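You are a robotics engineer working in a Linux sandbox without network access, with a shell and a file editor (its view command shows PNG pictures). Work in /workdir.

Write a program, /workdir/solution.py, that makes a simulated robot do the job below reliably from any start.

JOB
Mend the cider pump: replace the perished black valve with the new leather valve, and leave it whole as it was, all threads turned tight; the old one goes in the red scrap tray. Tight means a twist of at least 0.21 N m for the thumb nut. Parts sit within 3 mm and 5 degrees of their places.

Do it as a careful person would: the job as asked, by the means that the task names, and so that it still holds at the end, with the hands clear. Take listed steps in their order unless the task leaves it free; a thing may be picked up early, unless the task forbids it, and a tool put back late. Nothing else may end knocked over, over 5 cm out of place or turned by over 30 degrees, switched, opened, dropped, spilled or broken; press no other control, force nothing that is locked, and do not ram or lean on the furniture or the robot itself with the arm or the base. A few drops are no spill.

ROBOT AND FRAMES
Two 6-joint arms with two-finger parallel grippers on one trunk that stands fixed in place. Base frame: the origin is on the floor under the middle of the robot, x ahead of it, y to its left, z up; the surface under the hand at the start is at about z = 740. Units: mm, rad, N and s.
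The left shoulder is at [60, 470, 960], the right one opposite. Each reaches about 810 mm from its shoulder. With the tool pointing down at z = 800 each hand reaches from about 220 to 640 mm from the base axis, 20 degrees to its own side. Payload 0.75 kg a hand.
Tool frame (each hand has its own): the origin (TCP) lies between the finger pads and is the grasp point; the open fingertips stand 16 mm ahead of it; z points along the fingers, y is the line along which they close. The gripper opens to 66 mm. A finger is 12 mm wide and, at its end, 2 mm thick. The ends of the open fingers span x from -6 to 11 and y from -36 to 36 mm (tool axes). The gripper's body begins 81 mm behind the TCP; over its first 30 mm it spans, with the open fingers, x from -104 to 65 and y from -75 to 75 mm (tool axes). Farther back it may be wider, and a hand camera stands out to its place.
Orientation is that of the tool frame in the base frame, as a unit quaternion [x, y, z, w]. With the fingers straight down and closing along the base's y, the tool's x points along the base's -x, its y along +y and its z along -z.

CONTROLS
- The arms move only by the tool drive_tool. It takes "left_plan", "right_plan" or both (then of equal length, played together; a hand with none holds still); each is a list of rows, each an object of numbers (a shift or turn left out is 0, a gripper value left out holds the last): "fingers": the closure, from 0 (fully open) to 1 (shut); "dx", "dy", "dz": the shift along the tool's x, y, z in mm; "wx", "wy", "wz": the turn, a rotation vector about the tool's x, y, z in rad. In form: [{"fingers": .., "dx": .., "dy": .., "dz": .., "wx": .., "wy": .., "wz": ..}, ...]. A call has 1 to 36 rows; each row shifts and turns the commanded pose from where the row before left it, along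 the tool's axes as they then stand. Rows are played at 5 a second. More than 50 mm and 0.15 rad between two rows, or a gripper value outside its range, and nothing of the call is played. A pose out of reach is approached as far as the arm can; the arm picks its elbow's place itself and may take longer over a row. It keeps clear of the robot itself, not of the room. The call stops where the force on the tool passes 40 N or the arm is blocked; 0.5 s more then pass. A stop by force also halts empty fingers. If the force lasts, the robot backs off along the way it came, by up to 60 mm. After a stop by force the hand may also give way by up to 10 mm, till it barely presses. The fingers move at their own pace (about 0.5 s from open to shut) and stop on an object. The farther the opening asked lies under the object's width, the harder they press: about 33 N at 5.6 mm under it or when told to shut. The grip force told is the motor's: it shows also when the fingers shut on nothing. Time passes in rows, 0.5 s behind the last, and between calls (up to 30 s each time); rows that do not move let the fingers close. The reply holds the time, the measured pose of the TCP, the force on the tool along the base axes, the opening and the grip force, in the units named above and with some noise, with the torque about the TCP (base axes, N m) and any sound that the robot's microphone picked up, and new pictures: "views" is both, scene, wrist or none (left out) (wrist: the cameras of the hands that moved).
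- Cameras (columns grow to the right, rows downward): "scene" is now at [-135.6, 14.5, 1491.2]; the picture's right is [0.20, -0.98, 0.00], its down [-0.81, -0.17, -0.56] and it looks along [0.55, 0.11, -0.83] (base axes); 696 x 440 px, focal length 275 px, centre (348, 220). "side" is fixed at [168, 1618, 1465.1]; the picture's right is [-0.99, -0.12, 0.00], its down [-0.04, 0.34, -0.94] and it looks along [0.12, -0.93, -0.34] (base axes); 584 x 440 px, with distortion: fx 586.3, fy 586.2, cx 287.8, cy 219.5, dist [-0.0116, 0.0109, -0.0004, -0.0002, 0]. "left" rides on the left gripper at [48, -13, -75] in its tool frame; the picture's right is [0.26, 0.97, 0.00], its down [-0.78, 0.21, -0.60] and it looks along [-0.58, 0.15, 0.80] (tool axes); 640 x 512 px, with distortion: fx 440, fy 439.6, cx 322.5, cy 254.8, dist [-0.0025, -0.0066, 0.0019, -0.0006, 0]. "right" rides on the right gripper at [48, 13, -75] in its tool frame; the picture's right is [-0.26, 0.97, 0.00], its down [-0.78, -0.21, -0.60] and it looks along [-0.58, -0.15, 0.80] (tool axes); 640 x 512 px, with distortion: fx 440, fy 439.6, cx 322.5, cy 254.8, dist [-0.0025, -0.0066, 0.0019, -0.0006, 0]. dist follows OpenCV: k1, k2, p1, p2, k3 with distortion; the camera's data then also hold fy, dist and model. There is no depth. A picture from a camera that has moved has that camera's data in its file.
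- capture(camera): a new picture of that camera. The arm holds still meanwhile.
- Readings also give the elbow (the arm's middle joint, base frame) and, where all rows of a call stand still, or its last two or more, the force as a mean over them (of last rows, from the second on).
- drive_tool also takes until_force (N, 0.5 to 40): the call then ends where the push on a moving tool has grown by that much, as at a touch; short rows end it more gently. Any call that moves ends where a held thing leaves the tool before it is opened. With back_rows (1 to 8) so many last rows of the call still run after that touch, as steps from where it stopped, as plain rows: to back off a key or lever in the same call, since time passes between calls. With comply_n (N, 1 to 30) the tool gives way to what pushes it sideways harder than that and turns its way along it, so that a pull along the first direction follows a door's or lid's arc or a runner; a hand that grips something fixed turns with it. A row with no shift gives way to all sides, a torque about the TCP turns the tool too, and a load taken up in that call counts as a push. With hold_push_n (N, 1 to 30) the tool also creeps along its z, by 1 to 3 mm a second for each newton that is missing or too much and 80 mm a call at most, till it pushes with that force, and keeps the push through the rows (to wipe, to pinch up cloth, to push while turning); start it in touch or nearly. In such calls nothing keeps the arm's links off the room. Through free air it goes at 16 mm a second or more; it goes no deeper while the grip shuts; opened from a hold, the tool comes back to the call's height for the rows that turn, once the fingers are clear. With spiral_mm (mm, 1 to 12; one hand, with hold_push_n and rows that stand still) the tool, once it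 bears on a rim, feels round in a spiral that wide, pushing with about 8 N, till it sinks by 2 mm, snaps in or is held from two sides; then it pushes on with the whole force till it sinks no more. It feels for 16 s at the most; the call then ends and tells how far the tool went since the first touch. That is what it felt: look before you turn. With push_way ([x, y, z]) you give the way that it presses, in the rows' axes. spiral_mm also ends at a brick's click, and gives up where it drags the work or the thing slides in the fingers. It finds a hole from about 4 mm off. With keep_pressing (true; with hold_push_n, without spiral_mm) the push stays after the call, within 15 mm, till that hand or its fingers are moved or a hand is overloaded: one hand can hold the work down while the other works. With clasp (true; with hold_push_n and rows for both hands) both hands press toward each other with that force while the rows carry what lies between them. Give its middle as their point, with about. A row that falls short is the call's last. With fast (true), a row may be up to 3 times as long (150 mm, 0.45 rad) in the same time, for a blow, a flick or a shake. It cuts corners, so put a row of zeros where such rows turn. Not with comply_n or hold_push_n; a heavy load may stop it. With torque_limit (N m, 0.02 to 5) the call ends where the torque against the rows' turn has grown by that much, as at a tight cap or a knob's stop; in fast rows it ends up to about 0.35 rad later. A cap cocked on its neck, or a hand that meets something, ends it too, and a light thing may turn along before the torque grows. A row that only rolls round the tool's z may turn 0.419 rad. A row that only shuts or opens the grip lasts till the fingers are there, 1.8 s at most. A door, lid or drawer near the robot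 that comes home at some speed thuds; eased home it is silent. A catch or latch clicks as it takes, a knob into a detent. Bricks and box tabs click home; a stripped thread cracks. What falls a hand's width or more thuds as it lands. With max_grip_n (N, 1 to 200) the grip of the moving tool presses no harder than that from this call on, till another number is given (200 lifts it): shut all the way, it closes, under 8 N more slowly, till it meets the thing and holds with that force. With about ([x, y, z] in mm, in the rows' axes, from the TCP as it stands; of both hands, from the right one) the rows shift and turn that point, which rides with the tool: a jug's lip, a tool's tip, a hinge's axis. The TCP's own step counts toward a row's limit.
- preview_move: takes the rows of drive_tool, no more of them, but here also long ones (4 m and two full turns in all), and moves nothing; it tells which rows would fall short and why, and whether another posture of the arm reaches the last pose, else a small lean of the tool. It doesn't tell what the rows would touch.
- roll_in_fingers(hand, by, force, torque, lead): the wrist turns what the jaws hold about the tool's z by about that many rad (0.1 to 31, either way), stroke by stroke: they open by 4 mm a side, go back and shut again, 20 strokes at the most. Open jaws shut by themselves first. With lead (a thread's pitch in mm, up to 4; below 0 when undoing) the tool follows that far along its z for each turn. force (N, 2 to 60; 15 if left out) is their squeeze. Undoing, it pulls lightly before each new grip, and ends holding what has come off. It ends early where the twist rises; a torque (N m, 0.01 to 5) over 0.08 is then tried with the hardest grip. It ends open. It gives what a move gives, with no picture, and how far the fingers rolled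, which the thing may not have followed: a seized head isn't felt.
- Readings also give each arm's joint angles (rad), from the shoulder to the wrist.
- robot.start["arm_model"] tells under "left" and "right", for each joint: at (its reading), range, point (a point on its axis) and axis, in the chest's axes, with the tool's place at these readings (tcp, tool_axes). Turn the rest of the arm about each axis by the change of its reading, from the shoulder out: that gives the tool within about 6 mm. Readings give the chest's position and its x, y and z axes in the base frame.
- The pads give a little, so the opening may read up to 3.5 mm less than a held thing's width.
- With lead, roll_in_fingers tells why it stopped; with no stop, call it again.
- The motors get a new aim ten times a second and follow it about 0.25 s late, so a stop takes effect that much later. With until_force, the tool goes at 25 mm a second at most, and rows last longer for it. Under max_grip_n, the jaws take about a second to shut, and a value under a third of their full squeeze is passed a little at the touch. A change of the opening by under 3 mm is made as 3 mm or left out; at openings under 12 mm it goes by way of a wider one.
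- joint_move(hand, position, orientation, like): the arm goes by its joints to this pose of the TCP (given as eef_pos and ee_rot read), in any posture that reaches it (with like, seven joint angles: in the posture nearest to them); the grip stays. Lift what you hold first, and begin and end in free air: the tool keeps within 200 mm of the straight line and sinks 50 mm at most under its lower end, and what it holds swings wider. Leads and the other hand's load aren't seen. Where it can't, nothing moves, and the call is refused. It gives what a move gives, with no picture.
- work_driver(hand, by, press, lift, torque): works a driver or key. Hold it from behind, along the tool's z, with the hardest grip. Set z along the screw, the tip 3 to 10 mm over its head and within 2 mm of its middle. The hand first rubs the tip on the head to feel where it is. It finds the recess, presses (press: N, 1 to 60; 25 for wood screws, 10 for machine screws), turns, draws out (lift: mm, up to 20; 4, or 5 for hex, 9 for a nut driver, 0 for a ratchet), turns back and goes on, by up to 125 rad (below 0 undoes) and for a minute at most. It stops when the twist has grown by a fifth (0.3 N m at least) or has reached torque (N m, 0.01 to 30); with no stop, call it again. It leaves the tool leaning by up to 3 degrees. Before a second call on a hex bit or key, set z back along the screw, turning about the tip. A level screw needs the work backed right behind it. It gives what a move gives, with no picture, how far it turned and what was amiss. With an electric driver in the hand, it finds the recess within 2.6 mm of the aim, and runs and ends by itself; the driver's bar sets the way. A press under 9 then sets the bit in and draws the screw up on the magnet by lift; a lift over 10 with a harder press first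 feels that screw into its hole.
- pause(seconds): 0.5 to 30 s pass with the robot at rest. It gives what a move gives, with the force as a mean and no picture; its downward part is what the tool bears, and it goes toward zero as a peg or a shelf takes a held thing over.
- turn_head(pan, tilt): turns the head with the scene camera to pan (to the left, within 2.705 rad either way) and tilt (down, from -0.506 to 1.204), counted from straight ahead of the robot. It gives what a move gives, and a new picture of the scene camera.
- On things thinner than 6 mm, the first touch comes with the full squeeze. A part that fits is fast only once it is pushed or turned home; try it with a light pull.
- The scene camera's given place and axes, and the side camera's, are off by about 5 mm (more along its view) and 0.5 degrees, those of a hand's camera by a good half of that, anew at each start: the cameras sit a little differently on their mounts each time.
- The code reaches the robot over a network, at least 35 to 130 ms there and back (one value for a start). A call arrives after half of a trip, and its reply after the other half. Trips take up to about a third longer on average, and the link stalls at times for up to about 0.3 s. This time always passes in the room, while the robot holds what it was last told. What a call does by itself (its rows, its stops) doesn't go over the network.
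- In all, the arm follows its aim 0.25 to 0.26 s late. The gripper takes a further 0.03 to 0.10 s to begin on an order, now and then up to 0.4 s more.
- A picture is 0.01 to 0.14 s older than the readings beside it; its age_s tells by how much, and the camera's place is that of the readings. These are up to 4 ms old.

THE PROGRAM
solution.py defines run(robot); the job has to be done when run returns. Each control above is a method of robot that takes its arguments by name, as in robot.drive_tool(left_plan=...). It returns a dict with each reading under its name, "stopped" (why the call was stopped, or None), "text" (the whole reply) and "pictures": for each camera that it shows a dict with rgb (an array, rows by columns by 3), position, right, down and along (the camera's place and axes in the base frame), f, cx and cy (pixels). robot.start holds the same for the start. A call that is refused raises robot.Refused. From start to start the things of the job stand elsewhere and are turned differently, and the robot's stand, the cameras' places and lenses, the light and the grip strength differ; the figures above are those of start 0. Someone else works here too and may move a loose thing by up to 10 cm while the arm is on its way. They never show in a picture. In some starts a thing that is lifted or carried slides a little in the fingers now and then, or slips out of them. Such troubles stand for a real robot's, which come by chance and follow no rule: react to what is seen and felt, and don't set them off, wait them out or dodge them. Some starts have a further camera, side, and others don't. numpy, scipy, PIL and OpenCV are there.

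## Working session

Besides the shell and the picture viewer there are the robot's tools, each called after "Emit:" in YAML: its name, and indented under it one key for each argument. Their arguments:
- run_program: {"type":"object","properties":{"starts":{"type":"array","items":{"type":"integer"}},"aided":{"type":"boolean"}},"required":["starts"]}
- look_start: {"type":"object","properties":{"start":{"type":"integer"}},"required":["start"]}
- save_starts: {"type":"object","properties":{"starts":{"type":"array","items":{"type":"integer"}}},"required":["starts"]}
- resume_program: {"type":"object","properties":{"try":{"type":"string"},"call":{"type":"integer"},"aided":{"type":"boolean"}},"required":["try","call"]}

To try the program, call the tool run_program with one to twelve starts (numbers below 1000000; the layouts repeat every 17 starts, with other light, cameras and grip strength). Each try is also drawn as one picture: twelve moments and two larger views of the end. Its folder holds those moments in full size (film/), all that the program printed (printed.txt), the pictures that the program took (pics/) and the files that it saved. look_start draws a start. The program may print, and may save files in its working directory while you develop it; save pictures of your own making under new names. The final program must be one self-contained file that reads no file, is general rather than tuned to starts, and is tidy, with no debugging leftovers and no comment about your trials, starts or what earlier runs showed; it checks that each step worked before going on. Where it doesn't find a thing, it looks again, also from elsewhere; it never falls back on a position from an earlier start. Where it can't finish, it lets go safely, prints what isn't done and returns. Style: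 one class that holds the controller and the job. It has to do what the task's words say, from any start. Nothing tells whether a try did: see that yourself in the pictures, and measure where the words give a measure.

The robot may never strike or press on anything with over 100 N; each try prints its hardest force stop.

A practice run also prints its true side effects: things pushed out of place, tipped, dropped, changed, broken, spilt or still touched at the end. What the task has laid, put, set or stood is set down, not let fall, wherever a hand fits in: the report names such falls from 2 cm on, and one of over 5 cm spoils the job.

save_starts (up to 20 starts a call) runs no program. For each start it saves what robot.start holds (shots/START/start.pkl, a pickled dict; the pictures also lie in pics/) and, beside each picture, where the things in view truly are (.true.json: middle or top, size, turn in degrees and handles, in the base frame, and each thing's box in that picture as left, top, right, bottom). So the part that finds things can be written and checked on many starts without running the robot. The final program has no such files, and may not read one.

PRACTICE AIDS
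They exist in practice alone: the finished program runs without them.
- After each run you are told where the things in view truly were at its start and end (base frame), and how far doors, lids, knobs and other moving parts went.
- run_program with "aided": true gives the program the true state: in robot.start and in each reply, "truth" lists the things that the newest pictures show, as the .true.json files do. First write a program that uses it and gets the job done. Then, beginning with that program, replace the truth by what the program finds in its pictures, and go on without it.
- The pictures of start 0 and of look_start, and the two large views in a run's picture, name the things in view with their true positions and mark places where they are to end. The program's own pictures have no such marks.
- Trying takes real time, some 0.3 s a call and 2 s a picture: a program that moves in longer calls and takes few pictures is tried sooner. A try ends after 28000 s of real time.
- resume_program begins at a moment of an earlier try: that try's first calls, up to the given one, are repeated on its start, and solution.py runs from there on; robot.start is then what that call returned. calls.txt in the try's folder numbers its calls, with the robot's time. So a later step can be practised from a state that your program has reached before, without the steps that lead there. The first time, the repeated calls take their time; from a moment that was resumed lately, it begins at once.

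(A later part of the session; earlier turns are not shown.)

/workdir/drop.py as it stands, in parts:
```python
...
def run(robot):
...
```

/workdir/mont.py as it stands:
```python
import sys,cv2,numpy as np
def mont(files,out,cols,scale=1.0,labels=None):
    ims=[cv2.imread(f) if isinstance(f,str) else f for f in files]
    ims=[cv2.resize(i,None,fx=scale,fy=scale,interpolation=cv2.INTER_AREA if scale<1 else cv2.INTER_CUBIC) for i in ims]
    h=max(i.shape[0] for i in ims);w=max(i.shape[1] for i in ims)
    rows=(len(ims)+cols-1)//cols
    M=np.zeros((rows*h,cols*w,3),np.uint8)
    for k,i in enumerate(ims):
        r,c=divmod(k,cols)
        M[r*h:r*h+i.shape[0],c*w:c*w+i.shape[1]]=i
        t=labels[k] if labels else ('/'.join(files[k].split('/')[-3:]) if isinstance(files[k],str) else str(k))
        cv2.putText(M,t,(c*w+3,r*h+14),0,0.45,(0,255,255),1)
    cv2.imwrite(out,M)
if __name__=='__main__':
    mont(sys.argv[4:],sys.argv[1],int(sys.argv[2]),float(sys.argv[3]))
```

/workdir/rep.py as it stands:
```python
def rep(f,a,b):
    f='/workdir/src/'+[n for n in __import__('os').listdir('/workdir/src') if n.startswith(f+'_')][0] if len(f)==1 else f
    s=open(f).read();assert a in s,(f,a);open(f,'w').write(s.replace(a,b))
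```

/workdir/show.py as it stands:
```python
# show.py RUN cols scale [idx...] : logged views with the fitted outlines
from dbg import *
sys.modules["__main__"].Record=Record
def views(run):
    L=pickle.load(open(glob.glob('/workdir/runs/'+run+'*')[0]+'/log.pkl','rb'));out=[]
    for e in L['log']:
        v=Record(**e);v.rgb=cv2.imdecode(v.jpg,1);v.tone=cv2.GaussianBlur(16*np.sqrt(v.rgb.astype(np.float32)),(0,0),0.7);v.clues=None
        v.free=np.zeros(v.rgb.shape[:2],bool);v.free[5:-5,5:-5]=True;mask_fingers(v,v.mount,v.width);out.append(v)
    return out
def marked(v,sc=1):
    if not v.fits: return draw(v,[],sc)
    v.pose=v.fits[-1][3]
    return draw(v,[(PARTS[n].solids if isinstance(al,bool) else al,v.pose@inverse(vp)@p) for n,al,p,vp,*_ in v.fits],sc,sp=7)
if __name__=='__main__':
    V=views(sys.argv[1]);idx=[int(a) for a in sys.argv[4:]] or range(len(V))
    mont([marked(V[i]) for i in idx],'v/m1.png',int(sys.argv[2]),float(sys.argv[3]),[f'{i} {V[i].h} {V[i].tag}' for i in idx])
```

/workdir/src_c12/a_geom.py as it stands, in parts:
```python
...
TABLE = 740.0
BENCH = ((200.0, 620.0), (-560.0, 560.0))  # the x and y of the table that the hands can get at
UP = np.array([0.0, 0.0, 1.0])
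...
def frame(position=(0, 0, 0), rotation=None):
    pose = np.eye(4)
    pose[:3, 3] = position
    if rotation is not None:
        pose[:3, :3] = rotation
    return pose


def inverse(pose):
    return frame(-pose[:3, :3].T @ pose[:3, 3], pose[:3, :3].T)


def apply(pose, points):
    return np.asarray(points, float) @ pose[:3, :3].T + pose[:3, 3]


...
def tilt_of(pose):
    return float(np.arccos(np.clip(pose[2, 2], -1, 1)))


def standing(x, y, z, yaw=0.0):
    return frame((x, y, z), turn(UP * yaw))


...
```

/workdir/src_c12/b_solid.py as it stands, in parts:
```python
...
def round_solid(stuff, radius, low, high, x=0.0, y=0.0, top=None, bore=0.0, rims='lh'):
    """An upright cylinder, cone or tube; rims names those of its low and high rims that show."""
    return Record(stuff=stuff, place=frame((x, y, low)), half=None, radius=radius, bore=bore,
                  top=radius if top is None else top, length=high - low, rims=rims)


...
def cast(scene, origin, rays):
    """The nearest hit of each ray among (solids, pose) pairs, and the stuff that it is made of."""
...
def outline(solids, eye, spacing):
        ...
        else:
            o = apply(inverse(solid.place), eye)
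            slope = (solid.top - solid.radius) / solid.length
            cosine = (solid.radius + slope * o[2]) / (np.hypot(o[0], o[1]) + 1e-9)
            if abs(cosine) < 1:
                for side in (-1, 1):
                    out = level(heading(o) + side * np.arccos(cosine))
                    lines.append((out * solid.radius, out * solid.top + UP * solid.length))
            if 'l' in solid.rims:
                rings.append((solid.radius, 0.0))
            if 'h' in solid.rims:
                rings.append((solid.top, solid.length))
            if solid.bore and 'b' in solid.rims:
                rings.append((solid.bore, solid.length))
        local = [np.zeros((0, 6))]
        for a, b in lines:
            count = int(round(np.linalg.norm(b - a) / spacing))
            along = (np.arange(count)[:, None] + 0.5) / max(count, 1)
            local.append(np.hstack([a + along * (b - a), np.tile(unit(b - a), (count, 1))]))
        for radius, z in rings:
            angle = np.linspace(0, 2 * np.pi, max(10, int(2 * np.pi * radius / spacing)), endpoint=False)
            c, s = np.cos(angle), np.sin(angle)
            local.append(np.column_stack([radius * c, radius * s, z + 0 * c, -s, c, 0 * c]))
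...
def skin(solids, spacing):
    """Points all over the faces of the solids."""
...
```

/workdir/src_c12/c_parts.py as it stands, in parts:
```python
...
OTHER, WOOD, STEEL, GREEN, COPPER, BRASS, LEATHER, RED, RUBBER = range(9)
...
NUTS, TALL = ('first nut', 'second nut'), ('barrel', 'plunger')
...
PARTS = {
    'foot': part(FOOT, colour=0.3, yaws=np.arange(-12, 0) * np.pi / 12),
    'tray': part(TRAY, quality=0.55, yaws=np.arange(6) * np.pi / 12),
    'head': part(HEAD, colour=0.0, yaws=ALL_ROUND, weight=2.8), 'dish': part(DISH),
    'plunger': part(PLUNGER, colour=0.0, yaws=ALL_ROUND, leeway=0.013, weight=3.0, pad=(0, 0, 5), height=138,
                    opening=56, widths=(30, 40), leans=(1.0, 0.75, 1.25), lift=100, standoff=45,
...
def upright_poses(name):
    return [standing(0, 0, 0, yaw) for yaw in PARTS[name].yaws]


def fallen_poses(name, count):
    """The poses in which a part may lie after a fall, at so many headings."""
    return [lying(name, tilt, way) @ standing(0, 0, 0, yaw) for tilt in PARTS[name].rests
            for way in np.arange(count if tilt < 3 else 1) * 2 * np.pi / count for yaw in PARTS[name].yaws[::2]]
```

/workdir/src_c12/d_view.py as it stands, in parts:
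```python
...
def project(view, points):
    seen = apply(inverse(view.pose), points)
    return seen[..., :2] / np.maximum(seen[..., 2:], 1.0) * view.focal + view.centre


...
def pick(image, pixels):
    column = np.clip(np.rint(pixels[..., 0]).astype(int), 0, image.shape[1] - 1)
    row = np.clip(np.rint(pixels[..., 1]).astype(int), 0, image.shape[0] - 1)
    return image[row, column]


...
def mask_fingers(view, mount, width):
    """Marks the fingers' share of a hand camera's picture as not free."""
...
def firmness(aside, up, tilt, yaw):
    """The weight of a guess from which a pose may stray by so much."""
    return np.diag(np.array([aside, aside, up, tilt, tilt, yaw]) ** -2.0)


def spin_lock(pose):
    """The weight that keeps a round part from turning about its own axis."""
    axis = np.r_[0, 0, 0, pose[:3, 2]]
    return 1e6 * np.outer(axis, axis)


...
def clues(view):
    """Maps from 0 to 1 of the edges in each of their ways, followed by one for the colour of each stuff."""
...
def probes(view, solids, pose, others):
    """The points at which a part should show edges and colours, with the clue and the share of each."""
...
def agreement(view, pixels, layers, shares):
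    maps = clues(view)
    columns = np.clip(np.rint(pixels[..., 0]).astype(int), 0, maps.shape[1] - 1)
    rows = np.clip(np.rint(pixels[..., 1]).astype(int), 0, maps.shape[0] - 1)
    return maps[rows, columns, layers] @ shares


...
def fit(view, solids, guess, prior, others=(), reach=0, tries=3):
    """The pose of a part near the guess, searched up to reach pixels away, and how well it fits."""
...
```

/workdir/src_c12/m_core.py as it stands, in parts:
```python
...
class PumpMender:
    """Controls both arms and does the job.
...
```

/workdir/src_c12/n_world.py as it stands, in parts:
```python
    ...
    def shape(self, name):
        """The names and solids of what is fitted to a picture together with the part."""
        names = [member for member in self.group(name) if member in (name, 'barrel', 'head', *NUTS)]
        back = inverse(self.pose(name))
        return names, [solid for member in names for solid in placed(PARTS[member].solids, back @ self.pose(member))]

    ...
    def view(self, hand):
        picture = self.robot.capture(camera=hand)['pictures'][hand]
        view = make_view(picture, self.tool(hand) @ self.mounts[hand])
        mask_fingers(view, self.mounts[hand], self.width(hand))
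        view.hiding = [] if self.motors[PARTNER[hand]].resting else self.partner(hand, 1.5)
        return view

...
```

View /workdir/v/m1.png

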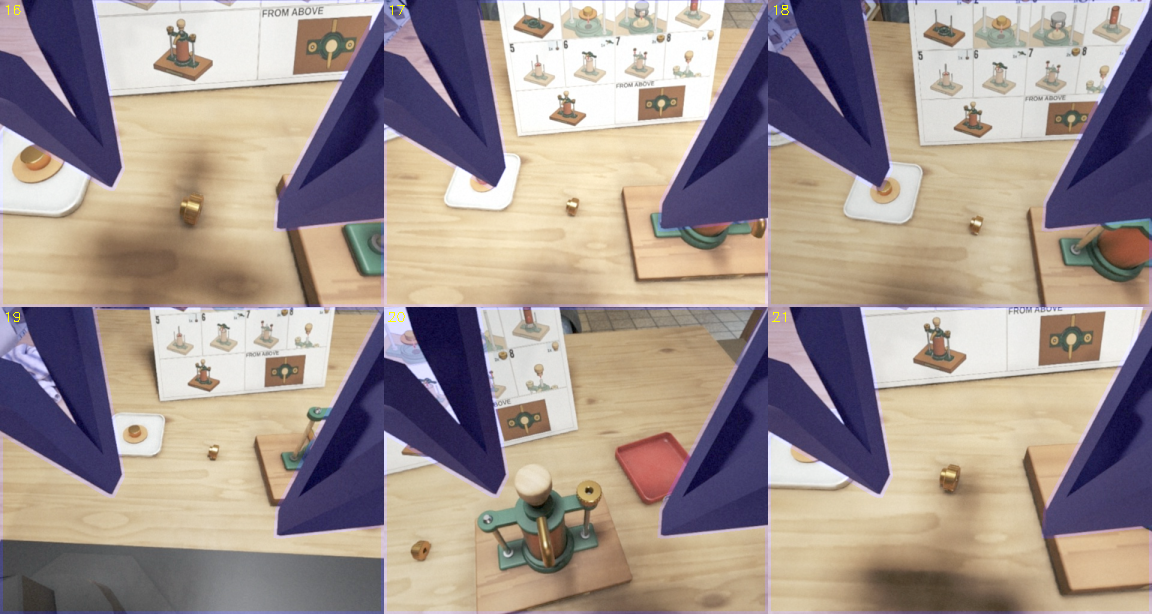

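```bash
cd /workdir && cat dbg.py && cat > t50.py <<'EOF'
# offline search test: t50.py far|near [shard]
from show import *
import re
TRUE={'plunger':'pump plunger','barrel':'copper barrel','guard':'valve guard','old valve':'perished black valve','new valve':'new leather valve'}
def cases():
    out=[]
    for d in sorted(glob.glob('runs/043_*')):
        last=None;seen=set()
        for l in open(d+'/dev.txt'):
            m=re.search(r' v(\d+) (first nut|second nut|barrel|guard|old valve|new valve) ',l)
            if m: last=int(m[1])
            m=re.search(r'discover (first nut|second nut|barrel|guard|old valve|new valve) (\d+) ',l)
            if m and last is not None and last>12 and (last,m[1]) not in seen:
                seen.add((last,m[1]));out.append((d[5:],last,m[1],int(m[2]) in(26,14,30)))
    return out
def mender(v):
    m=PumpMender.__new__(PumpMender);m.things={}
    for n,p in v.world.items(): m.things[n]=Record(parent='table',place=p)
    return m
def truth_of(v,name):
    T=[o for o in v.truth if 'centre' in o and o['name']==TRUE.get(name,'thumb nut')]
    if name in NUTS:
        o=v.world[NUTS[name==NUTS[0]]];T=[t for t in T if np.linalg.norm(o[:3,3]+UP*9-t['centre'])>20]
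    return T[0] if T else None
if __name__=='__main__':
    from collections import Counter
    C=cases();print(len(C),Counter((c[2],c[3]) for c in C))
    D=[];run=None
    for r,i,n,near in C:
        if r!=run: V=views(r);run=r
        v=V[i];t=truth_of(v,n)
        if t is None: continue
        px=project(v,np.array(t['centre'],float));vis=bool(pick(v.free,px))
        if not vis: continue
        e={k:getattr(v,k) for k in ('jpg','pose','focal','centre','mount','width','world','hiding','parents')}
        D.append(dict(run=r,i=i,name=n,near=near,t=t,v=e))
    pickle.dump(D,open('D.pkl','wb'));print(len(D),Counter((d['name'],d['near'],int(round(d['t']['tilt']/45))) for d in D))
EOF
OMP_NUM_THREADS=1 python3 t50.py
```

```text
import pickle,json,glob,sys,os,time
for _f in sorted(glob.glob('/workdir/src/[a-l]_*.py')): exec(open(_f).read())
from mont import mont
np.set_printoptions(suppress=True,linewidth=200,precision=2)
def readpose(r,h): return frame(r[h+'_eef_pos'],Rotation.from_quat(r[h+'_ee_rot']).as_matrix())
def draw(v,items,sc=1,gam=0.7,sp=4):
    im=cv2.resize((255*(v.rgb[...,::-1]/255.)**gam).astype(np.uint8),None,fx=sc,fy=sc,interpolation=cv2.INTER_CUBIC)
    fr=cv2.resize(v.free.astype(np.uint8),None,fx=sc,fy=sc,interpolation=cv2.INTER_NEAREST)==0
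    im[...,0][fr]=np.minimum(im[...,0][fr].astype(int)+50,255)
    for k,(S,M) in enumerate(items):
        P,T=visible_outline(v,S,M,[it for j,it in enumerate(items) if j!=k],sp)
        for p in (project(v,apply(M,P))+0.5)*sc-0.5: cv2.circle(im,tuple(int(c*16) for c in p),12,[(255,0,255),(0,255,0),(255,255,0),(0,0,255)][k%4],-1,cv2.LINE_AA,4)
    return im
464 Counter({('barrel', False): 176, ('new valve', False): 64, ('second nut', False): 37, ('new valve', True): 36, ('guard', False): 30, ('old valve', True): 25, ('first nut', False): 22, ('first nut', True): 21, ('second nut', True): 21, ('old valve', False): 17, ('guard', True): 15})
278 Counter({('barrel', False, 2): 36, ('barrel', False, 0): 29, ('new valve', False, 4): 24, ('second nut', False, 2): 21, ('new valve', True, 4): 18, ('new valve', True, 0): 16, ('old valve', True, 0): 14, ('guard', False, 2): 13, ('old valve', True, 4): 10, ('first nut', False, 2): 10, ('first nut', True, 0): 9, ('second nut', True, 0): 9, ('new valve', False, 0): 8, ('old valve', False, 0): 8, ('guard', True, 0): 7, ('second nut', True, 2): 6, ('second nut', False, 0): 6, ('first nut', True, 4): 6, ('old valve', False, 4): 5, ('guard', True, 4): 4, ('guard', True, 2): 4, ('first nut', True, 1): 3, ('second nut', True, 4): 3, ('first nut', False, 0): 2, ('second nut', True, 1): 2, ('guard', False, 4): 2, ('first nut', False, 1): 1, ('second nut', False, 1): 1, ('first nut', True, 2): 1})
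```

```bash
cd /workdir && cat > t51.py <<'EOF'
from t50 import *
def load(d):
    v=Record(**d['v']);v.rgb=cv2.imdecode(v.jpg,1);v.tone=cv2.GaussianBlur(16*np.sqrt(v.rgb.astype(np.float32)),(0,0),0.7);v.clues=None
    v.free=np.zeros(v.rgb.shape[:2],bool);v.free[5:-5,5:-5]=True;mask_fingers(v,v.mount,v.width);return v
D=pickle.load(open('D.pkl','rb'))
def scan2(view, solids, poses, area=BENCH):
    clues(view)
    whole = Record(**{**vars(view), 'free': np.ones((1, 1), bool)})
    size = np.ptp(skin(solids, 40)[:, 0])
    pitch, found = 50 + size / 2, []
    for x, y in product(*[np.arange(low, high, pitch) + min(pitch, high - low) / 2 for low, high in area]):
        depth = apply(inverse(view.pose), (x, y, TABLE))[2]
        beside = np.abs(project(view, (x, y, TABLE)) - view.centre) - view.centre
        if not 60 < depth < 750 or beside.max() * depth / view.focal[0] > pitch / 2:
            continue
        steps = np.linspace(-pitch / 2, pitch / 2, min(41, int(pitch / max(size / 30, depth / 180)) + 2))
        shifts = np.stack(np.meshgrid(steps, steps, [0.0]), -1).reshape(-1, 1, 3)
        for pose in standing(x, y, TABLE) @ np.array(poses):
            points, layers, shares = probes(whole, solids, pose, ())
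            score = agreement(view, project(view, points + shifts), layers, shares)
            found.append((score.max(), frame(shifts[score.argmax(), 0]) @ pose))
    return sorted(found, key=lambda item: -item[0])
if __name__=='__main__':
    k=int(sys.argv[1]);out=[]
    F=[d for d in D if not d['near'] and d['t']['tilt']>20 and (d['name']!='barrel' or d['i']%3==0)]
    for d in F[k::2]:
        v=load(d);n=d['name'];t=time.time()
        R=scan2(v,PARTS[n].solids,upright_poses(n)[:1]+fallen_poses(n,6))
        out.append((d['run'],d['i'],n,R,time.time()-t))
    pickle.dump(out,open('S%d.pkl'%k,'wb'))
EOF
export OMP_NUM_THREADS=1; (time python3 t51.py 0) 2>&1 | grep real & python3 t51.py 1; wait
```

```text
real	8m20.232s
```

```bash
cd /workdir && cat > t52.py <<'EOF'
from t51 import *
S=pickle.load(open('S0.pkl','rb'))+pickle.load(open('S1.pkl','rb'))
I={(d['run'],d['i'],d['name']):d for d in D}
last=None
for r,i,n,R,t in sorted(S,key=lambda s:(s[0],s[2],s[1])):
    d=I[r,i,n];v=Record(**d['v']);eye=v.pose[:3,3];c=np.array(d['t']['centre'],float)
    mids=np.array([apply(p,UP*PARTS[n].top/2) for _,p in R])
    off=np.linalg.norm(project(v,mids)-project(v,c),axis=1)*np.linalg.norm(c-eye)/440
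    others=[(PARTS[m].solids[m=='foot':],p) for m,p in v.world.items() if m not in(n,'dish','tray')]+[(t_.solids,p) for t_,p in v.hiding]
    hid=cast(others,eye,mids-eye)[0]<1.0
    ok=off<22
    raw=int(np.argmax(ok)) if ok.any() else -1
    f=int(np.argmax(ok[~hid])) if ok[~hid].any() else -1
    places=[];pr=-1
    for m,o,h in zip(mids,ok,hid):
        if h or any(np.linalg.norm(m-p)<25 for p in places): continue
        if o: pr=len(places);break
        places.append(m)
    if (r,n)!=last: print('\n',r[9:],n,c,d['t']['tilt'],end=': ');last=(r,n)
    print('v%d %d/%d/%d (%.0fs)'%(i,raw,f,pr,t) if raw>3 or f!=0 else 'v%d ok'%i,end=' ')
EOF
OMP_NUM_THREADS=1 python3 t52.py
```

```text
 102 old valve [489. -55. 749.] 180: v69 ok v76 ok 
 104 barrel [363. 278. 768.] 90: v45 ok 
 105 first nut [ 340. -215.  752.] 52: v16 17/0/0 (19s) 
 105 guard [ 319. -177.  763.] 96: v70 ok v73 ok v80 24/7/6 (6s) v82 45/29/10 (4s) v83 3/1/1 (6s) v86 ok v88 ok 
 105 second nut [ 317. -206.  752.] 52: v34 ok 
 106 second nut [364. 309. 753.] 90: v27 29/0/0 (18s) v29 41/4/2 (15s) v30 14/0/0 (15s) v32 ok 
 107 second nut [430. -57. 753.] 90: v33 9/0/0 (21s) v35 12/0/0 (19s) 
 109 barrel [362. 392. 768.] 90: v39 ok 
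 109 guard [314. 245. 762.] 91: v53 160/45/-1 (7s) v54 21/-1/-1 (5s) v56 54/9/3 (6s) v57 106/22/6 (5s) v58 190/-1/-1 (7s) v63 ok 
 109 new valve [481. 352. 749.] 180: v129 ok v130 ok v131 ok v134 ok v139 2/2/2 (10s) v142 ok v146 ok v150 ok 
 111 first nut [404. 321. 753.] 90: v17 15/12/1 (16s) v18 6/0/0 (15s) v19 27/0/0 (14s) v20 6/0/0 (17s) v22 27/0/0 (19s) v28 ok v29 ok v30 24/0/0 (17s) v32 23/0/0 (22s) 
 111 old valve [ 325. -366.  749.] 180: v111 ok v123 ok v137 ok 
 111 second nut [497. 132. 753.] 90: v45 37/19/1 (18s) v46 502/-1/-1 (18s) v48 34/-1/-1 (20s) v51 ok v54 20/3/1 (15s) v55 ok v60 44/18/1 (20s) v62 74/-1/-1 (18s) v63 217/-1/-1 (20s) v67 7/1/1 (11s) 
 112 first nut [424. 128. 753.] 90: v16 ok 
 112 guard [ 348. -237.  754.] 180: v69 ok 
 112 new valve [359. 323. 749.] 180: v108 ok v109 3/3/2 (8s) v110 ok v119 ok v120 ok 
 112 second nut [ 486. -464.  753.] 90: v35 ok 
 114 barrel [ 289. -238.  768.] 90: v36 ok v57 ok v66 ok v78 ok v87 ok v96 ok v105 ok v117 ok 
 115 guard [293. -68. 753.] 180: v63 ok 
 115 new valve [364. 397. 749.] 180: v100 ok v113 ok v125 ok 
 115 second nut [422.  86. 753.] 90: v31 217/94/27 (17s) v35 362/171/39 (19s) v36 24/1/1 (17s) 
 118 new valve [411. 356. 753.] 180: v111 4/4/4 (8s) v112 ok v113 1/1/1 (7s) v114 2/2/2 (9s) v115 ok v122 ok v123 ok v124 ok 
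 118 second nut [ 316. -205.  753.] 90: v41 ok 
```

```bash
cd /workdir && cat > t53.py <<'EOF'
from t51 import *
k=int(sys.argv[1]);out=[]
F=[d for d in D if d['near'] and d['t']['tilt']>20]
for d in F[k::2]:
    v=load(d);n=d['name'];t=time.time();S=PARTS[n].solids
    mid=apply(v.world[n],UP*PARTS[n].top/2);c=np.array(d['t']['centre'],float)
    if np.linalg.norm((mid-c)[:2])>30: continue
    R=scan2(v,S,upright_poses(n)+fallen_poses(n,12),mid[:2,None]+(-20,20))
    others=[(PARTS[m].solids,p) for m,p in v.world.items() if m not in(n,'dish')]
    fs=[]
    for s,g in R[:9]:
        f=fit(v,S,g,firmness(25,20,.08,.2)+spin_lock(g)*(len(PARTS[n].yaws)==1),others,24)
        fs.append((f.quality+f.colour/2,f.quality,f.colour,np.degrees(tilt_of(f.pose)),apply(f.pose,UP*PARTS[n].top/2)-c))
    fs.sort(key=lambda f:-f[0]);b=fs[0];good=[f for f in fs if abs(f[3]-d['t']['tilt'])<20];bad=[f for f in fs if abs(f[3]-d['t']['tilt'])>=20]
    f=lambda L:'q%.2f c%.2f t%3.0f %s'%(L[0][1:4]+(L[0][4].round(),)) if L else '-'
    print(d['run'][9:],d['i'],n,d['t']['tilt'],'|',f(good),'|',f(bad),'' if good and good[0] is b else 'WRONG',flush=True)
EOF
export OMP_NUM_THREADS=1; python3 t53.py 0 > m0.txt & python3 t53.py 1 > m1.txt; wait; cat m0.txt m1.txt | sort -k3,4 -k1,2 | tr -s ' '
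```

```text
104 16 first nut 52 | q0.81 c0.76 t 51 [ 3. -6. -4.] | q0.65 c0.76 t 94 [ 6. -5. -8.] 
105 18 first nut 52 | q0.72 c0.63 t 55 [-4. 3. -2.] | q0.52 c0.45 t175 [-2. 0. -6.] 
107 16 first nut 52 | q0.85 c0.47 t 53 [ 9. -1. -5.] | q0.58 c0.43 t174 [ 20. -2. -21.] 
112 19 first nut 90 | q0.54 c0.68 t 89 [ 6. -2. -6.] | q0.51 c0.72 t 53 [ 26. -2. -29.] 
118 16 first nut 180 | q0.79 c0.38 t178 [ 7. -9. -5.] | q0.77 c0.35 t 52 [ 2. -7. -3.] 
118 19 first nut 180 | q0.76 c0.40 t176 [ 7. -9. -5.] | q0.69 c0.37 t 50 [ 2. -7. -2.] 
118 22 first nut 180 | q0.76 c0.36 t179 [ 4. -8. -3.] | q0.72 c0.36 t 2 [ 4. -8. -9.] 
118 25 first nut 180 | q0.76 c0.36 t176 [ 7. -9. -5.] | q0.67 c0.34 t 3 [ 5. -9. -11.] 
118 28 first nut 180 | q0.69 c0.33 t178 [ 4. -8. -3.] | q0.68 c0.33 t 2 [ 4. -8. -9.] 
118 31 first nut 180 | q0.73 c0.32 t178 [ 3. -7. -2.] | q0.72 c0.32 t 47 [ 3. -8. -5.] 
105 62 guard 180 | q0.84 c1.00 t179 [-7. 3. 3.] | q0.73 c1.00 t 1 [-6. 3. 2.] 
112 71 guard 180 | q0.82 c1.00 t180 [-1. -3. 1.] | q0.67 c1.00 t 1 [ 0. -2. -1.] 
112 74 guard 180 | q0.81 c1.00 t179 [-1. -2. 1.] | q0.65 c1.00 t 0 [ 0. -2. -1.] 
115 65 guard 180 | q0.67 c1.00 t180 [-4. 1. 2.] | q0.70 c1.00 t 1 [-4. 1. 1.] WRONG
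112 81 guard 90 | q0.86 c1.00 t 89 [-1. -2. -1.] | q0.35 c1.00 t 10 [ 10. -4. -17.] 
105 69 guard 96 | q0.39 c1.00 t 91 [ 4. 4. -10.] | q0.49 c1.00 t 10 [ 7. 4. -18.] WRONG
105 76 guard 96 | q0.41 c1.00 t 90 [-6. -1. -1.] | q0.49 c1.00 t 9 [ 7. 4. -19.] WRONG
109 133 new valve 180 | q0.84 c0.15 t180 [ 4. -8. 0.] | q0.67 c0.17 t116 [ 8. -7. 3.] 
109 136 new valve 180 | q0.80 c0.14 t180 [ 4. -8. 1.] | q0.52 c0.19 t124 [ 2. -6. 6.] 
109 145 new valve 180 | q0.80 c0.16 t179 [ 4. -8. 0.] | q0.62 c0.16 t121 [ 9. -7. -0.] 
109 149 new valve 180 | q0.85 c0.17 t180 [ 4. -8. 0.] | q0.67 c0.18 t118 [ 9. -7. 1.] 
109 152 new valve 180 | q0.76 c0.17 t179 [ 4. -8. -0.] | q0.62 c0.17 t120 [ 9. -7. -1.] 
112 112 new valve 180 | q0.67 c0.35 t178 [ 4. -2. -2.] | q0.60 c0.34 t124 [ 9. -2. -3.] 
112 115 new valve 180 | q0.73 c0.35 t177 [ 5. -2. -3.] | q0.60 c0.34 t124 [10. -2. -3.] 
112 118 new valve 180 | q0.70 c0.29 t180 [ 3. -2. -0.] | q0.58 c0.29 t122 [ 9. -2. -2.] 
112 122 new valve 180 | q0.76 c0.37 t177 [ 5. -2. -3.] | q0.62 c0.36 t124 [10. -2. -4.] 
112 125 new valve 180 | q0.72 c0.36 t178 [ 5. -2. -2.] | q0.61 c0.35 t124 [10. -2. -4.] 
112 128 new valve 180 | q0.75 c0.35 t177 [ 5. -2. -3.] | q0.50 c0.35 t135 [ 7. -2. -3.] 
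112 131 new valve 180 | q0.73 c0.35 t177 [ 5. -2. -2.] | q0.47 c0.36 t134 [ 5. -1. -1.] 
115 102 new valve 180 | q0.83 c0.77 t178 [-1. 3. -3.] | q0.60 c0.78 t120 [ 4. 3. -3.] 
115 106 new valve 180 | q0.81 c0.75 t178 [-2. 2. -3.] | q0.63 c0.75 t116 [ 3. 3. -1.] 
115 115 new valve 180 | q0.82 c0.84 t179 [-2. 3. -1.] | q0.56 c0.76 t123 [-7. 6. 7.] 
115 118 new valve 180 | q0.83 c0.82 t178 [-1. 3. -3.] | q0.58 c0.74 t121 [-8. 6. 9.] 
115 127 new valve 180 | q0.85 c0.91 t179 [-3. 3. -1.] | q0.62 c0.91 t121 [ 3. 4. -2.] 
115 93 new valve 180 | q0.90 c0.61 t177 [-2. 2. -2.] | q0.77 c0.60 t120 [1. 2. 1.] 
102 71 old valve 180 | q0.95 c0.87 t180 [ 0. 0. -2.] | q0.78 c0.85 t123 [ 5. 1. -1.] 
102 78 old valve 180 | q0.93 c0.82 t180 [ 1. 1. -1.] | q0.77 c0.80 t123 [ 5. 1. -1.] 
102 82 old valve 180 | q0.89 c0.88 t180 [ 0. -1. -2.] | q0.70 c0.88 t 0 [ 0. -1. 12.] 
109 109 old valve 180 | q0.95 c0.63 t180 [-2. -7. -1.] | q0.76 c0.62 t 3 [-2. -7. 14.] 
111 104 old valve 180 | q0.78 c0.75 t179 [-2. -1. -3.] | q0.66 c0.77 t133 [-1. -2. -1.] 
111 113 old valve 180 | q0.95 c0.79 t180 [-4. -1. -1.] | q0.80 c0.77 t125 [ 1. -1. -2.] 
111 116 old valve 180 | q0.93 c0.80 t180 [-4. -1. -1.] | q0.67 c0.82 t154 [-8. -5. -0.] 
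111 125 old valve 180 | q0.80 c0.83 t180 [-5. -0. -1.] | q0.72 c0.81 t124 [ 0. -1. -2.] 
111 130 old valve 180 | q0.85 c0.89 t180 [-5. -1. -1.] | q0.73 c0.87 t117 [ 0. -1. -1.] 
111 139 old valve 180 | q0.90 c0.86 t179 [-5. -1. -2.] | q0.81 c0.85 t124 [-1. -1. -1.] 
102 27 second nut 52 | q0.84 c0.41 t 51 [ 2. 1. -4.] | q0.51 c0.38 t 89 [-1. 1. 2.] 
105 36 second nut 52 | q0.86 c0.70 t 51 [-2. 1. -3.] | q0.48 c0.69 t 89 [-2. 4. -2.] 
106 35 second nut 90 | q0.89 c0.78 t 92 [-2. 5. -5.] | q0.61 c0.78 t 52 [ 5. 4. -15.] 
106 40 second nut 180 | q0.85 c0.75 t176 [-4. 4. 0.] | q0.84 c0.74 t 1 [-5. 4. -6.] 
106 43 second nut 180 | q0.87 c0.75 t176 [-5. 4. 0.] | q0.85 c0.74 t 1 [-5. 4. -6.] 
107 37 second nut 90 | q0.73 c0.71 t 87 [ 9. -3. -3.] | q0.49 c0.67 t178 [ 22. -4. -19.] 
111 69 second nut 90 | q0.87 c0.45 t 90 [ 3. 0. -3.] | q0.74 c0.37 t 52 [ 1. 4. -1.] 
112 37 second nut 90 | q0.89 c0.64 t 89 [ 2. -5. -2.] | q0.63 c0.59 t 56 [ 3. -10. -9.] 
114 25 second nut 180 | q0.74 c0.57 t179 [ 0. 1. -0.] | q0.71 c0.58 t 0 [-0. 1. -6.] 
115 38 second nut 90 | q0.78 c0.70 t 89 [-2. -1. -5.] | q0.68 c0.68 t 50 [ 3. -2. -7.] 
118 43 second nut 90 | q0.94 c0.84 t 90 [ 1. -5. 0.] | q0.54 c0.83 t178 [ 14. -3. -18.] 
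```

```bash
cd /workdir && cat > t54.py <<'EOF'
from t51 import *
ims=[]
for r,i in (('043_start105',69),('043_start105',76),('043_start112',81),('043_start115',65),('043_start106',40),('043_start118',22)):
    d=[d for d in D if d['run']==r and d['i']==i][0];v=load(d);p=project(v,np.array(d['t']['centre'],float)).astype(int)
    im=cv2.copyMakeBorder(v.rgb,200,200,200,200,0)[p[1]+100:p[1]+300,p[0]+100:p[0]+300][::-1,::-1,::-1]
    ims.append(cv2.resize(im,None,fx=2,fy=2,interpolation=cv2.INTER_CUBIC));print(d['t'])
mont(ims,'v/m1.png',3,1,['']*6)
EOF
OMP_NUM_THREADS=1 python3 t54.py | cut -c1-200
```

```text
{'name': 'valve guard', 'centre': [319.0, -177.0, 763.0], 'size': [45.0, 45.0, 27.0], 'yaw': -132.0, 'tilt': 96, 'foot_top_z': [731.0, 795.0]}
{'name': 'valve guard', 'centre': [319.0, -177.0, 763.0], 'size': [45.0, 45.0, 27.0], 'yaw': -132.0, 'tilt': 96, 'foot_top_z': [731.0, 795.0]}
{'name': 'valve guard', 'centre': [326.0, -305.0, 763.0], 'size': [45.0, 45.0, 27.0], 'yaw': 35.0, 'tilt': 90, 'foot_top_z': [731.0, 794.0]}
{'name': 'valve guard', 'centre': [293.0, -68.0, 753.0], 'size': [45.0, 45.0, 27.0], 'yaw': 156.0, 'tilt': 180, 'foot_top_z': [740.0, 767.0]}
{'name': 'thumb nut', 'centre': [317.0, 291.0, 749.0], 'size': [28.0, 28.0, 18.0], 'yaw': -43.0, 'tilt': 180, 'foot_top_z': [740.0, 758.0]}
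{'name': 'thumb nut', 'centre': [412.0, 183.0, 749.0], 'size': [28.0, 28.0, 18.0], 'yaw': -171.0, 'tilt': 180, 'foot_top_z': [740.0, 758.0]}
```

View /workdir/v/m1.png

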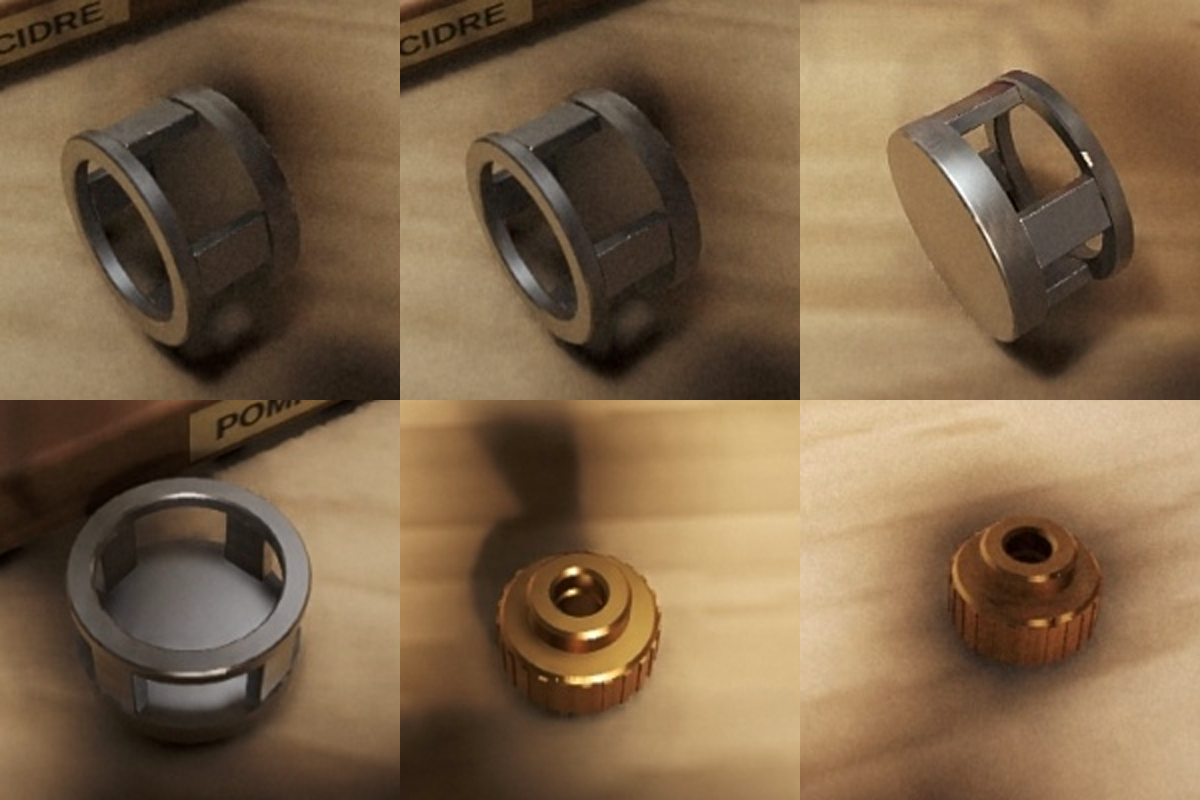

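```bash
cd /workdir && python3 - <<'EOF'
from rep import rep
rep('b','''    """An upright cylinder, cone or tube; rims names those of its low and high rims that show."""''' if False else '''            if 'l' in solid.rims:
                rings.append((solid.radius, 0.0))
            if 'h' in solid.rims:
                rings.append((solid.top, solid.length))
            if solid.bore and 'b' in solid.rims:
                rings.append((solid.bore, solid.length))
''','''            every = dict(l=(solid.radius, 0), h=(solid.top, solid.length), L=(solid.bore, 0),
                         H=(solid.bore, solid.length))
            rings = [every[rim] for rim in solid.rims]
''')
import subprocess
print(subprocess.run("grep -n \"rims\\|lhb\" src/*.py | cut -c1-170",shell=True,capture_output=True,text=True).stdout)
EOF
```

```text
src/b_solid.py:4:def round_solid(stuff, radius, low, high, x=0.0, y=0.0, top=None, bore=0.0, rims='lh'):
src/b_solid.py:5:    """An upright cylinder, cone or tube; rims names those of its low and high rims that show."""
src/b_solid.py:7:                  top=radius if top is None else top, length=high - low, rims=rims)
src/b_solid.py:10:def pipe(stuff, radius, start, end, rims=''):
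src/b_solid.py:13:                  bore=0.0, top=radius, length=np.linalg.norm(way), rims=rims)
src/b_solid.py:16:def block(stuff, length, width, low, high, x=0.0, y=0.0, rims='lhs'):
src/b_solid.py:17:    """A box; rims names those of its low, high and side edges that show."""
src/b_solid.py:19:                  half=np.array([length, width, high - low]) / 2, rims=rims)
src/b_solid.py:73:    """Points and tangents along the rims, edges and silhouettes of solids as seen from the eye."""
src/b_solid.py:81:                    if ('s' if axis == 2 else 'h' if corner[2] > 0 else 'l') in solid.rims:
src/b_solid.py:93:            rings = [every[rim] for rim in solid.rims]
src/c_parts.py:8:FOOT = [block(WOOD, 219, 149.3, 0.4, 26.2), block(GREEN, 138, 28, 26, 38, rims=''),
src/c_parts.py:9:        round_solid(GREEN, 39.9, 26, 38, rims='l'), round_solid(GREEN, 39.9, 38, 42.8, top=35.5, rims=''),
src/c_parts.py:10:        round_solid(GREEN, 35.9, 42.8, 51.6, bore=28.9, rims='lhb'), pipe(BRASS, 6.8, (0, 30, 35), (0, 72, 35))]
src/c_parts.py:11:HEAD = [round_solid(GREEN, 28.9, 0, 9.8), round_solid(GREEN, 16.9, 9.8, 23, rims='h'),
src/c_parts.py:14:GUARD = [round_solid(STEEL, 21.9, 0, 4.2, bore=17.4, rims='lhb'), round_solid(STEEL, 22, 20, 27)]
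src/c_parts.py:15:TRAY = [block(RED, 126.6, 126.6, 0, 4, rims='')]
src/c_parts.py:20:             round_solid(STEEL, 3.85, 43.8, ROD_TOP, sign * ROD_X, rims='')]
src/c_parts.py:21:    GUARD += [block(STEEL, 4, 10, 4, 20, x=sign * 19.5, rims='s'), block(STEEL, 10, 4, 4, 20, y=sign * 19.5, rims='s')]
src/c_parts.py:23:    TRAY += [block(RED, 0.6, 110, 0, 25, x=sign * 64.3, rims='lh'),
src/c_parts.py:24:             block(RED, 110, 0.6, 0, 25, y=sign * 64.3, rims='lh')]
src/c_parts.py:25:BARREL = [round_solid(COPPER, 27.8, 0, 100, bore=24.3, rims='lhb')]
src/c_parts.py:26:PLUNGER = [round_solid(OTHER, 19.8, 0, 13, top=23.3, rims='l'), round_solid(OTHER, 23.3, 13, 20.5, rims='h'),
src/c_parts.py:27:           round_solid(STEEL, 5.8, 20.5, 113, rims=''), round_solid(WOOD, 11.9, 113, 125, rims='l'),
src/c_parts.py:28:           round_solid(WOOD, 11.9, 125, 131, top=18, rims=''), round_solid(WOOD, 18, 131, 145, rims=''),
src/c_parts.py:29:           round_solid(WOOD, 18, 145, 149, top=15.5, rims=''), round_solid(WOOD, 15.5, 149, 151.5, top=5, rims='')]
src/c_parts.py:30:NUT = [round_solid(BRASS, 9, 0, 6.4, rims='l'), round_solid(BRASS, 14, 6.4, 17.7, bore=4, rims='lhb')]
src/c_parts.py:32:OLD_VALVE = [round_solid(RUBBER, 27, 0, 3.6), round_solid(RUBBER, 12.6, 3.6, 17.7, rims='h')]
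```

```bash
cd /workdir && python3 - <<'EOF'
from rep import rep
rep('b','''rims names those of its low and high rims that show."""''','''rims names those of its low and high rims that show, in capitals the bore's."""''')
rep('c',"bore=17.4, rims='lhb'","bore=17.4, rims='lhLH'")
rep('c',"round_solid(BRASS, 9, 0, 6.4, rims='l')","round_solid(BRASS, 9, 0, 6.4, bore=4, rims='lL')")
rep('c',"'lhb'","'lhH'")
rep('c',"rests=(2.37, np.pi), waist=2","rests=(np.pi,), waist=2")
EOF
sed -n 72,100p src/b_solid.py; awk 'length>120' src/*.py
cat > t53.py <<'EOF'
from t51 import *
k=int(sys.argv[1]);out=[]
F=[d for d in D if d['near'] and ('nut' in d['name'] or d['name']=='guard') and not(d['run'].endswith('118') and d['i'] in(19,25,28))]
for d in F[k::2]:
    v=load(d);n=d['name'];t=time.time();S=PARTS[n].solids
    mid=apply(v.world[n],UP*PARTS[n].top/2);c=np.array(d['t']['centre'],float)
    if np.linalg.norm((mid-c)[:2])>30: continue
    R=scan2(v,S,upright_poses(n)+fallen_poses(n,12),mid[:2,None]+(-20,20))
    others=[(PARTS[m].solids,p) for m,p in v.world.items() if m not in(n,'dish')]
    fs=[]
    for j,(s,g) in enumerate(R[:14]):
        f=fit(v,S,g,firmness(25,20,.12,.25)+spin_lock(g)*(len(PARTS[n].yaws)==1),others,24)
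        fs.append((f.quality+f.colour/2,f.quality,f.colour,np.degrees(tilt_of(f.pose)),f.count,j))
    fs.sort(key=lambda f:-f[0]);b=fs[0];good=[f for f in fs if abs(f[3]-d['t']['tilt'])<20];bad=[f for f in fs if abs(f[3]-d['t']['tilt'])>=20]
    f=lambda L:'q%.2f c%.2f t%3.0f n%d #%d'%L[0][1:] if L else '-'
    print(d['run'][9:],d['i'],n.split()[-1],d['t']['tilt'],'|',f(good),'|',f(bad),'' if good and good[0] is b else 'WRONG',flush=True)
EOF
export OMP_NUM_THREADS=1; python3 t53.py 0 > m0.txt & python3 t53.py 1 > m1.txt; wait; cat m0.txt m1.txt | sort -k3,4 -k1,2 | tr -s ' '
```

```text
def outline(solids, eye, spacing):
    """Points and tangents along the rims, edges and silhouettes of solids as seen from the eye."""
    points, tangents = [], []
    for solid in solids:
        lines, rings = [], []
        if solid.half is not None:
            for axis in range(3):
                for signs in ((1, 1), (1, -1), (-1, 1), (-1, -1)):
                    corner = np.roll((1,) + signs, axis) * solid.half
                    if ('s' if axis == 2 else 'h' if corner[2] > 0 else 'l') in solid.rims:
                        lines.append((corner, corner * np.roll((-1, 1, 1), axis)))
        else:
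            o = apply(inverse(solid.place), eye)
            slope = (solid.top - solid.radius) / solid.length
            cosine = (solid.radius + slope * o[2]) / (np.hypot(o[0], o[1]) + 1e-9)
            if abs(cosine) < 1:
                for side in (-1, 1):
                    out = level(heading(o) + side * np.arccos(cosine))
                    lines.append((out * solid.radius, out * solid.top + UP * solid.length))
            every = dict(l=(solid.radius, 0), h=(solid.top, solid.length), L=(solid.bore, 0),
                         H=(solid.bore, solid.length))
            rings = [every[rim] for rim in solid.rims]
        local = [np.zeros((0, 6))]
        for a, b in lines:
            count = int(round(np.linalg.norm(b - a) / spacing))
            along = (np.arange(count)[:, None] + 0.5) / max(count, 1)
            local.append(np.hstack([a + along * (b - a), np.tile(unit(b - a), (count, 1))]))
        for radius, z in rings:
            angle = np.linspace(0, 2 * np.pi, max(10, int(2 * np.pi * radius / spacing)), endpoint=False)
    """An upright cylinder, cone or tube; rims names those of its low and high rims that show, in capitals the bore's."""
102 60 guard 0 | q0.73 c1.00 t 1 n221 #2 | q0.41 c1.00 t179 n352 #6 
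104 67 guard 0 | q0.82 c1.00 t 0 n215 #0 | q0.39 c1.00 t180 n339 #5 
107 69 guard 0 | q0.74 c1.00 t 1 n220 #0 | q0.44 c1.00 t179 n353 #5 
111 95 guard 0 | q0.81 c1.00 t 1 n217 #0 | q0.39 c1.00 t179 n337 #7 
112 88 guard 0 | q0.86 c1.00 t 1 n218 #0 | q0.46 c1.00 t179 n340 #4 
116 75 guard 0 | q0.62 c1.00 t 1 n216 #0 | q0.32 c1.00 t178 n333 #10 
118 75 guard 0 | q0.82 c1.00 t 1 n142 #0 | q0.46 c1.00 t174 n222 #4 
105 62 guard 180 | q0.87 c1.00 t179 n422 #4 | q0.73 c1.00 t 1 n265 #0 
112 71 guard 180 | q0.83 c1.00 t180 n339 #1 | q0.68 c1.00 t 1 n213 #0 
112 74 guard 180 | q0.81 c1.00 t179 n345 #0 | q0.65 c1.00 t 0 n211 #1 
115 65 guard 180 | q0.71 c1.00 t180 n343 #5 | q0.70 c1.00 t 1 n226 #0 
112 81 guard 90 | q0.86 c1.00 t 89 n297 #0 | q0.40 c1.00 t 15 n159 #13 
105 69 guard 96 | q0.54 c1.00 t 94 n329 #10 | q0.52 c1.00 t 11 n165 #0 
105 76 guard 96 | q0.66 c1.00 t 95 n323 #10 | q0.49 c1.00 t 10 n165 #0 
102 18 nut 0 | q0.71 c0.41 t 3 n83 #0 | q0.58 c0.41 t 44 n87 #2 
102 34 nut 0 | q0.80 c0.58 t 3 n88 #0 | q0.68 c0.59 t 43 n89 #1 
104 23 nut 0 | q0.70 c0.84 t 1 n88 #0 | q0.68 c0.85 t 43 n87 #1 
104 32 nut 0 | q0.81 c0.77 t 2 n88 #0 | q0.74 c0.76 t 42 n89 #7 
105 25 nut 0 | q0.82 c0.72 t 5 n88 #0 | q0.73 c0.74 t 40 n87 #3 
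105 43 nut 0 | q0.87 c0.78 t 5 n88 #0 | q0.78 c0.79 t 40 n85 #4 
106 18 nut 0 | q0.78 c0.79 t 2 n83 #0 | q0.65 c0.81 t 43 n88 #7 
107 23 nut 0 | q0.76 c0.72 t 1 n88 #0 | q0.74 c0.75 t 39 n86 #3 WRONG
107 44 nut 0 | q0.67 c0.62 t 3 n87 #0 | q0.62 c0.62 t 42 n89 #1 
109 16 nut 0 | q0.88 c0.57 t 5 n88 #0 | q0.75 c0.59 t 39 n87 #6 
109 27 nut 0 | q0.86 c0.80 t 1 n88 #0 | q0.80 c0.81 t 39 n86 #8 
111 76 nut 0 | q0.83 c0.73 t 1 n88 #0 | q0.65 c0.74 t 44 n88 #3 
112 26 nut 0 | q0.72 c0.76 t 6 n87 #0 | q0.64 c0.78 t 41 n86 #5 
112 44 nut 0 | q0.79 c0.61 t 3 n88 #0 | q0.65 c0.62 t 39 n89 #3 
114 16 nut 0 | q0.82 c0.65 t 3 n86 #0 | q0.72 c0.67 t 41 n87 #4 
116 16 nut 0 | q0.73 c0.57 t 6 n89 #0 | q0.66 c0.59 t 44 n87 #1 
118 50 nut 0 | q0.84 c0.62 t 1 n89 #0 | q0.71 c0.63 t 39 n88 #1 
106 40 nut 180 | q0.82 c0.75 t180 n141 #0 | q0.84 c0.74 t 1 n91 #4 WRONG
106 43 nut 180 | q0.86 c0.75 t179 n127 #4 | q0.87 c0.74 t 1 n83 #1 WRONG
114 25 nut 180 | q0.76 c0.57 t179 n135 #3 | q0.72 c0.58 t 1 n89 #0 
118 16 nut 180 | q0.81 c0.37 t178 n112 #1 | q0.76 c0.35 t 49 n80 #4 
118 22 nut 180 | q0.77 c0.36 t175 n119 #5 | q0.72 c0.36 t 2 n93 #2 
118 31 nut 180 | q0.75 c0.32 t178 n118 #3 | q0.74 c0.30 t 51 n82 #1 
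102 27 nut 52 | q0.84 c0.41 t 51 n100 #0 | q0.50 c0.39 t 90 n120 #8 
104 16 nut 52 | q0.81 c0.76 t 51 n105 #1 | q0.60 c0.77 t 95 n115 #7 
105 18 nut 52 | q0.74 c0.63 t 56 n116 #0 | q0.67 c0.47 t 81 n95 #12 
105 36 nut 52 | q0.87 c0.70 t 51 n115 #0 | q0.52 c0.63 t 84 n98 #13 
107 16 nut 52 | q0.85 c0.47 t 53 n117 #0 | q0.62 c0.37 t 16 n93 #6 
106 35 nut 90 | q0.89 c0.78 t 92 n111 #0 | q0.60 c0.78 t 53 n90 #1 
107 37 nut 90 | q0.76 c0.71 t 87 n126 #0 | q0.49 c0.67 t178 n126 #3 
111 69 nut 90 | q0.84 c0.45 t 90 n38 #1 | q0.75 c0.31 t 53 n33 #4 
112 19 nut 90 | q0.61 c0.68 t 87 n119 #1 | q0.53 c0.72 t 53 n75 #3 
112 37 nut 90 | q0.88 c0.64 t 88 n117 #1 | q0.62 c0.60 t 46 n91 #3 
115 38 nut 90 | q0.84 c0.70 t 93 n133 #0 | q0.69 c0.70 t 42 n92 #6 
118 43 nut 90 | q0.93 c0.84 t 90 n124 #0 | q0.53 c0.83 t 47 n96 #13 
```

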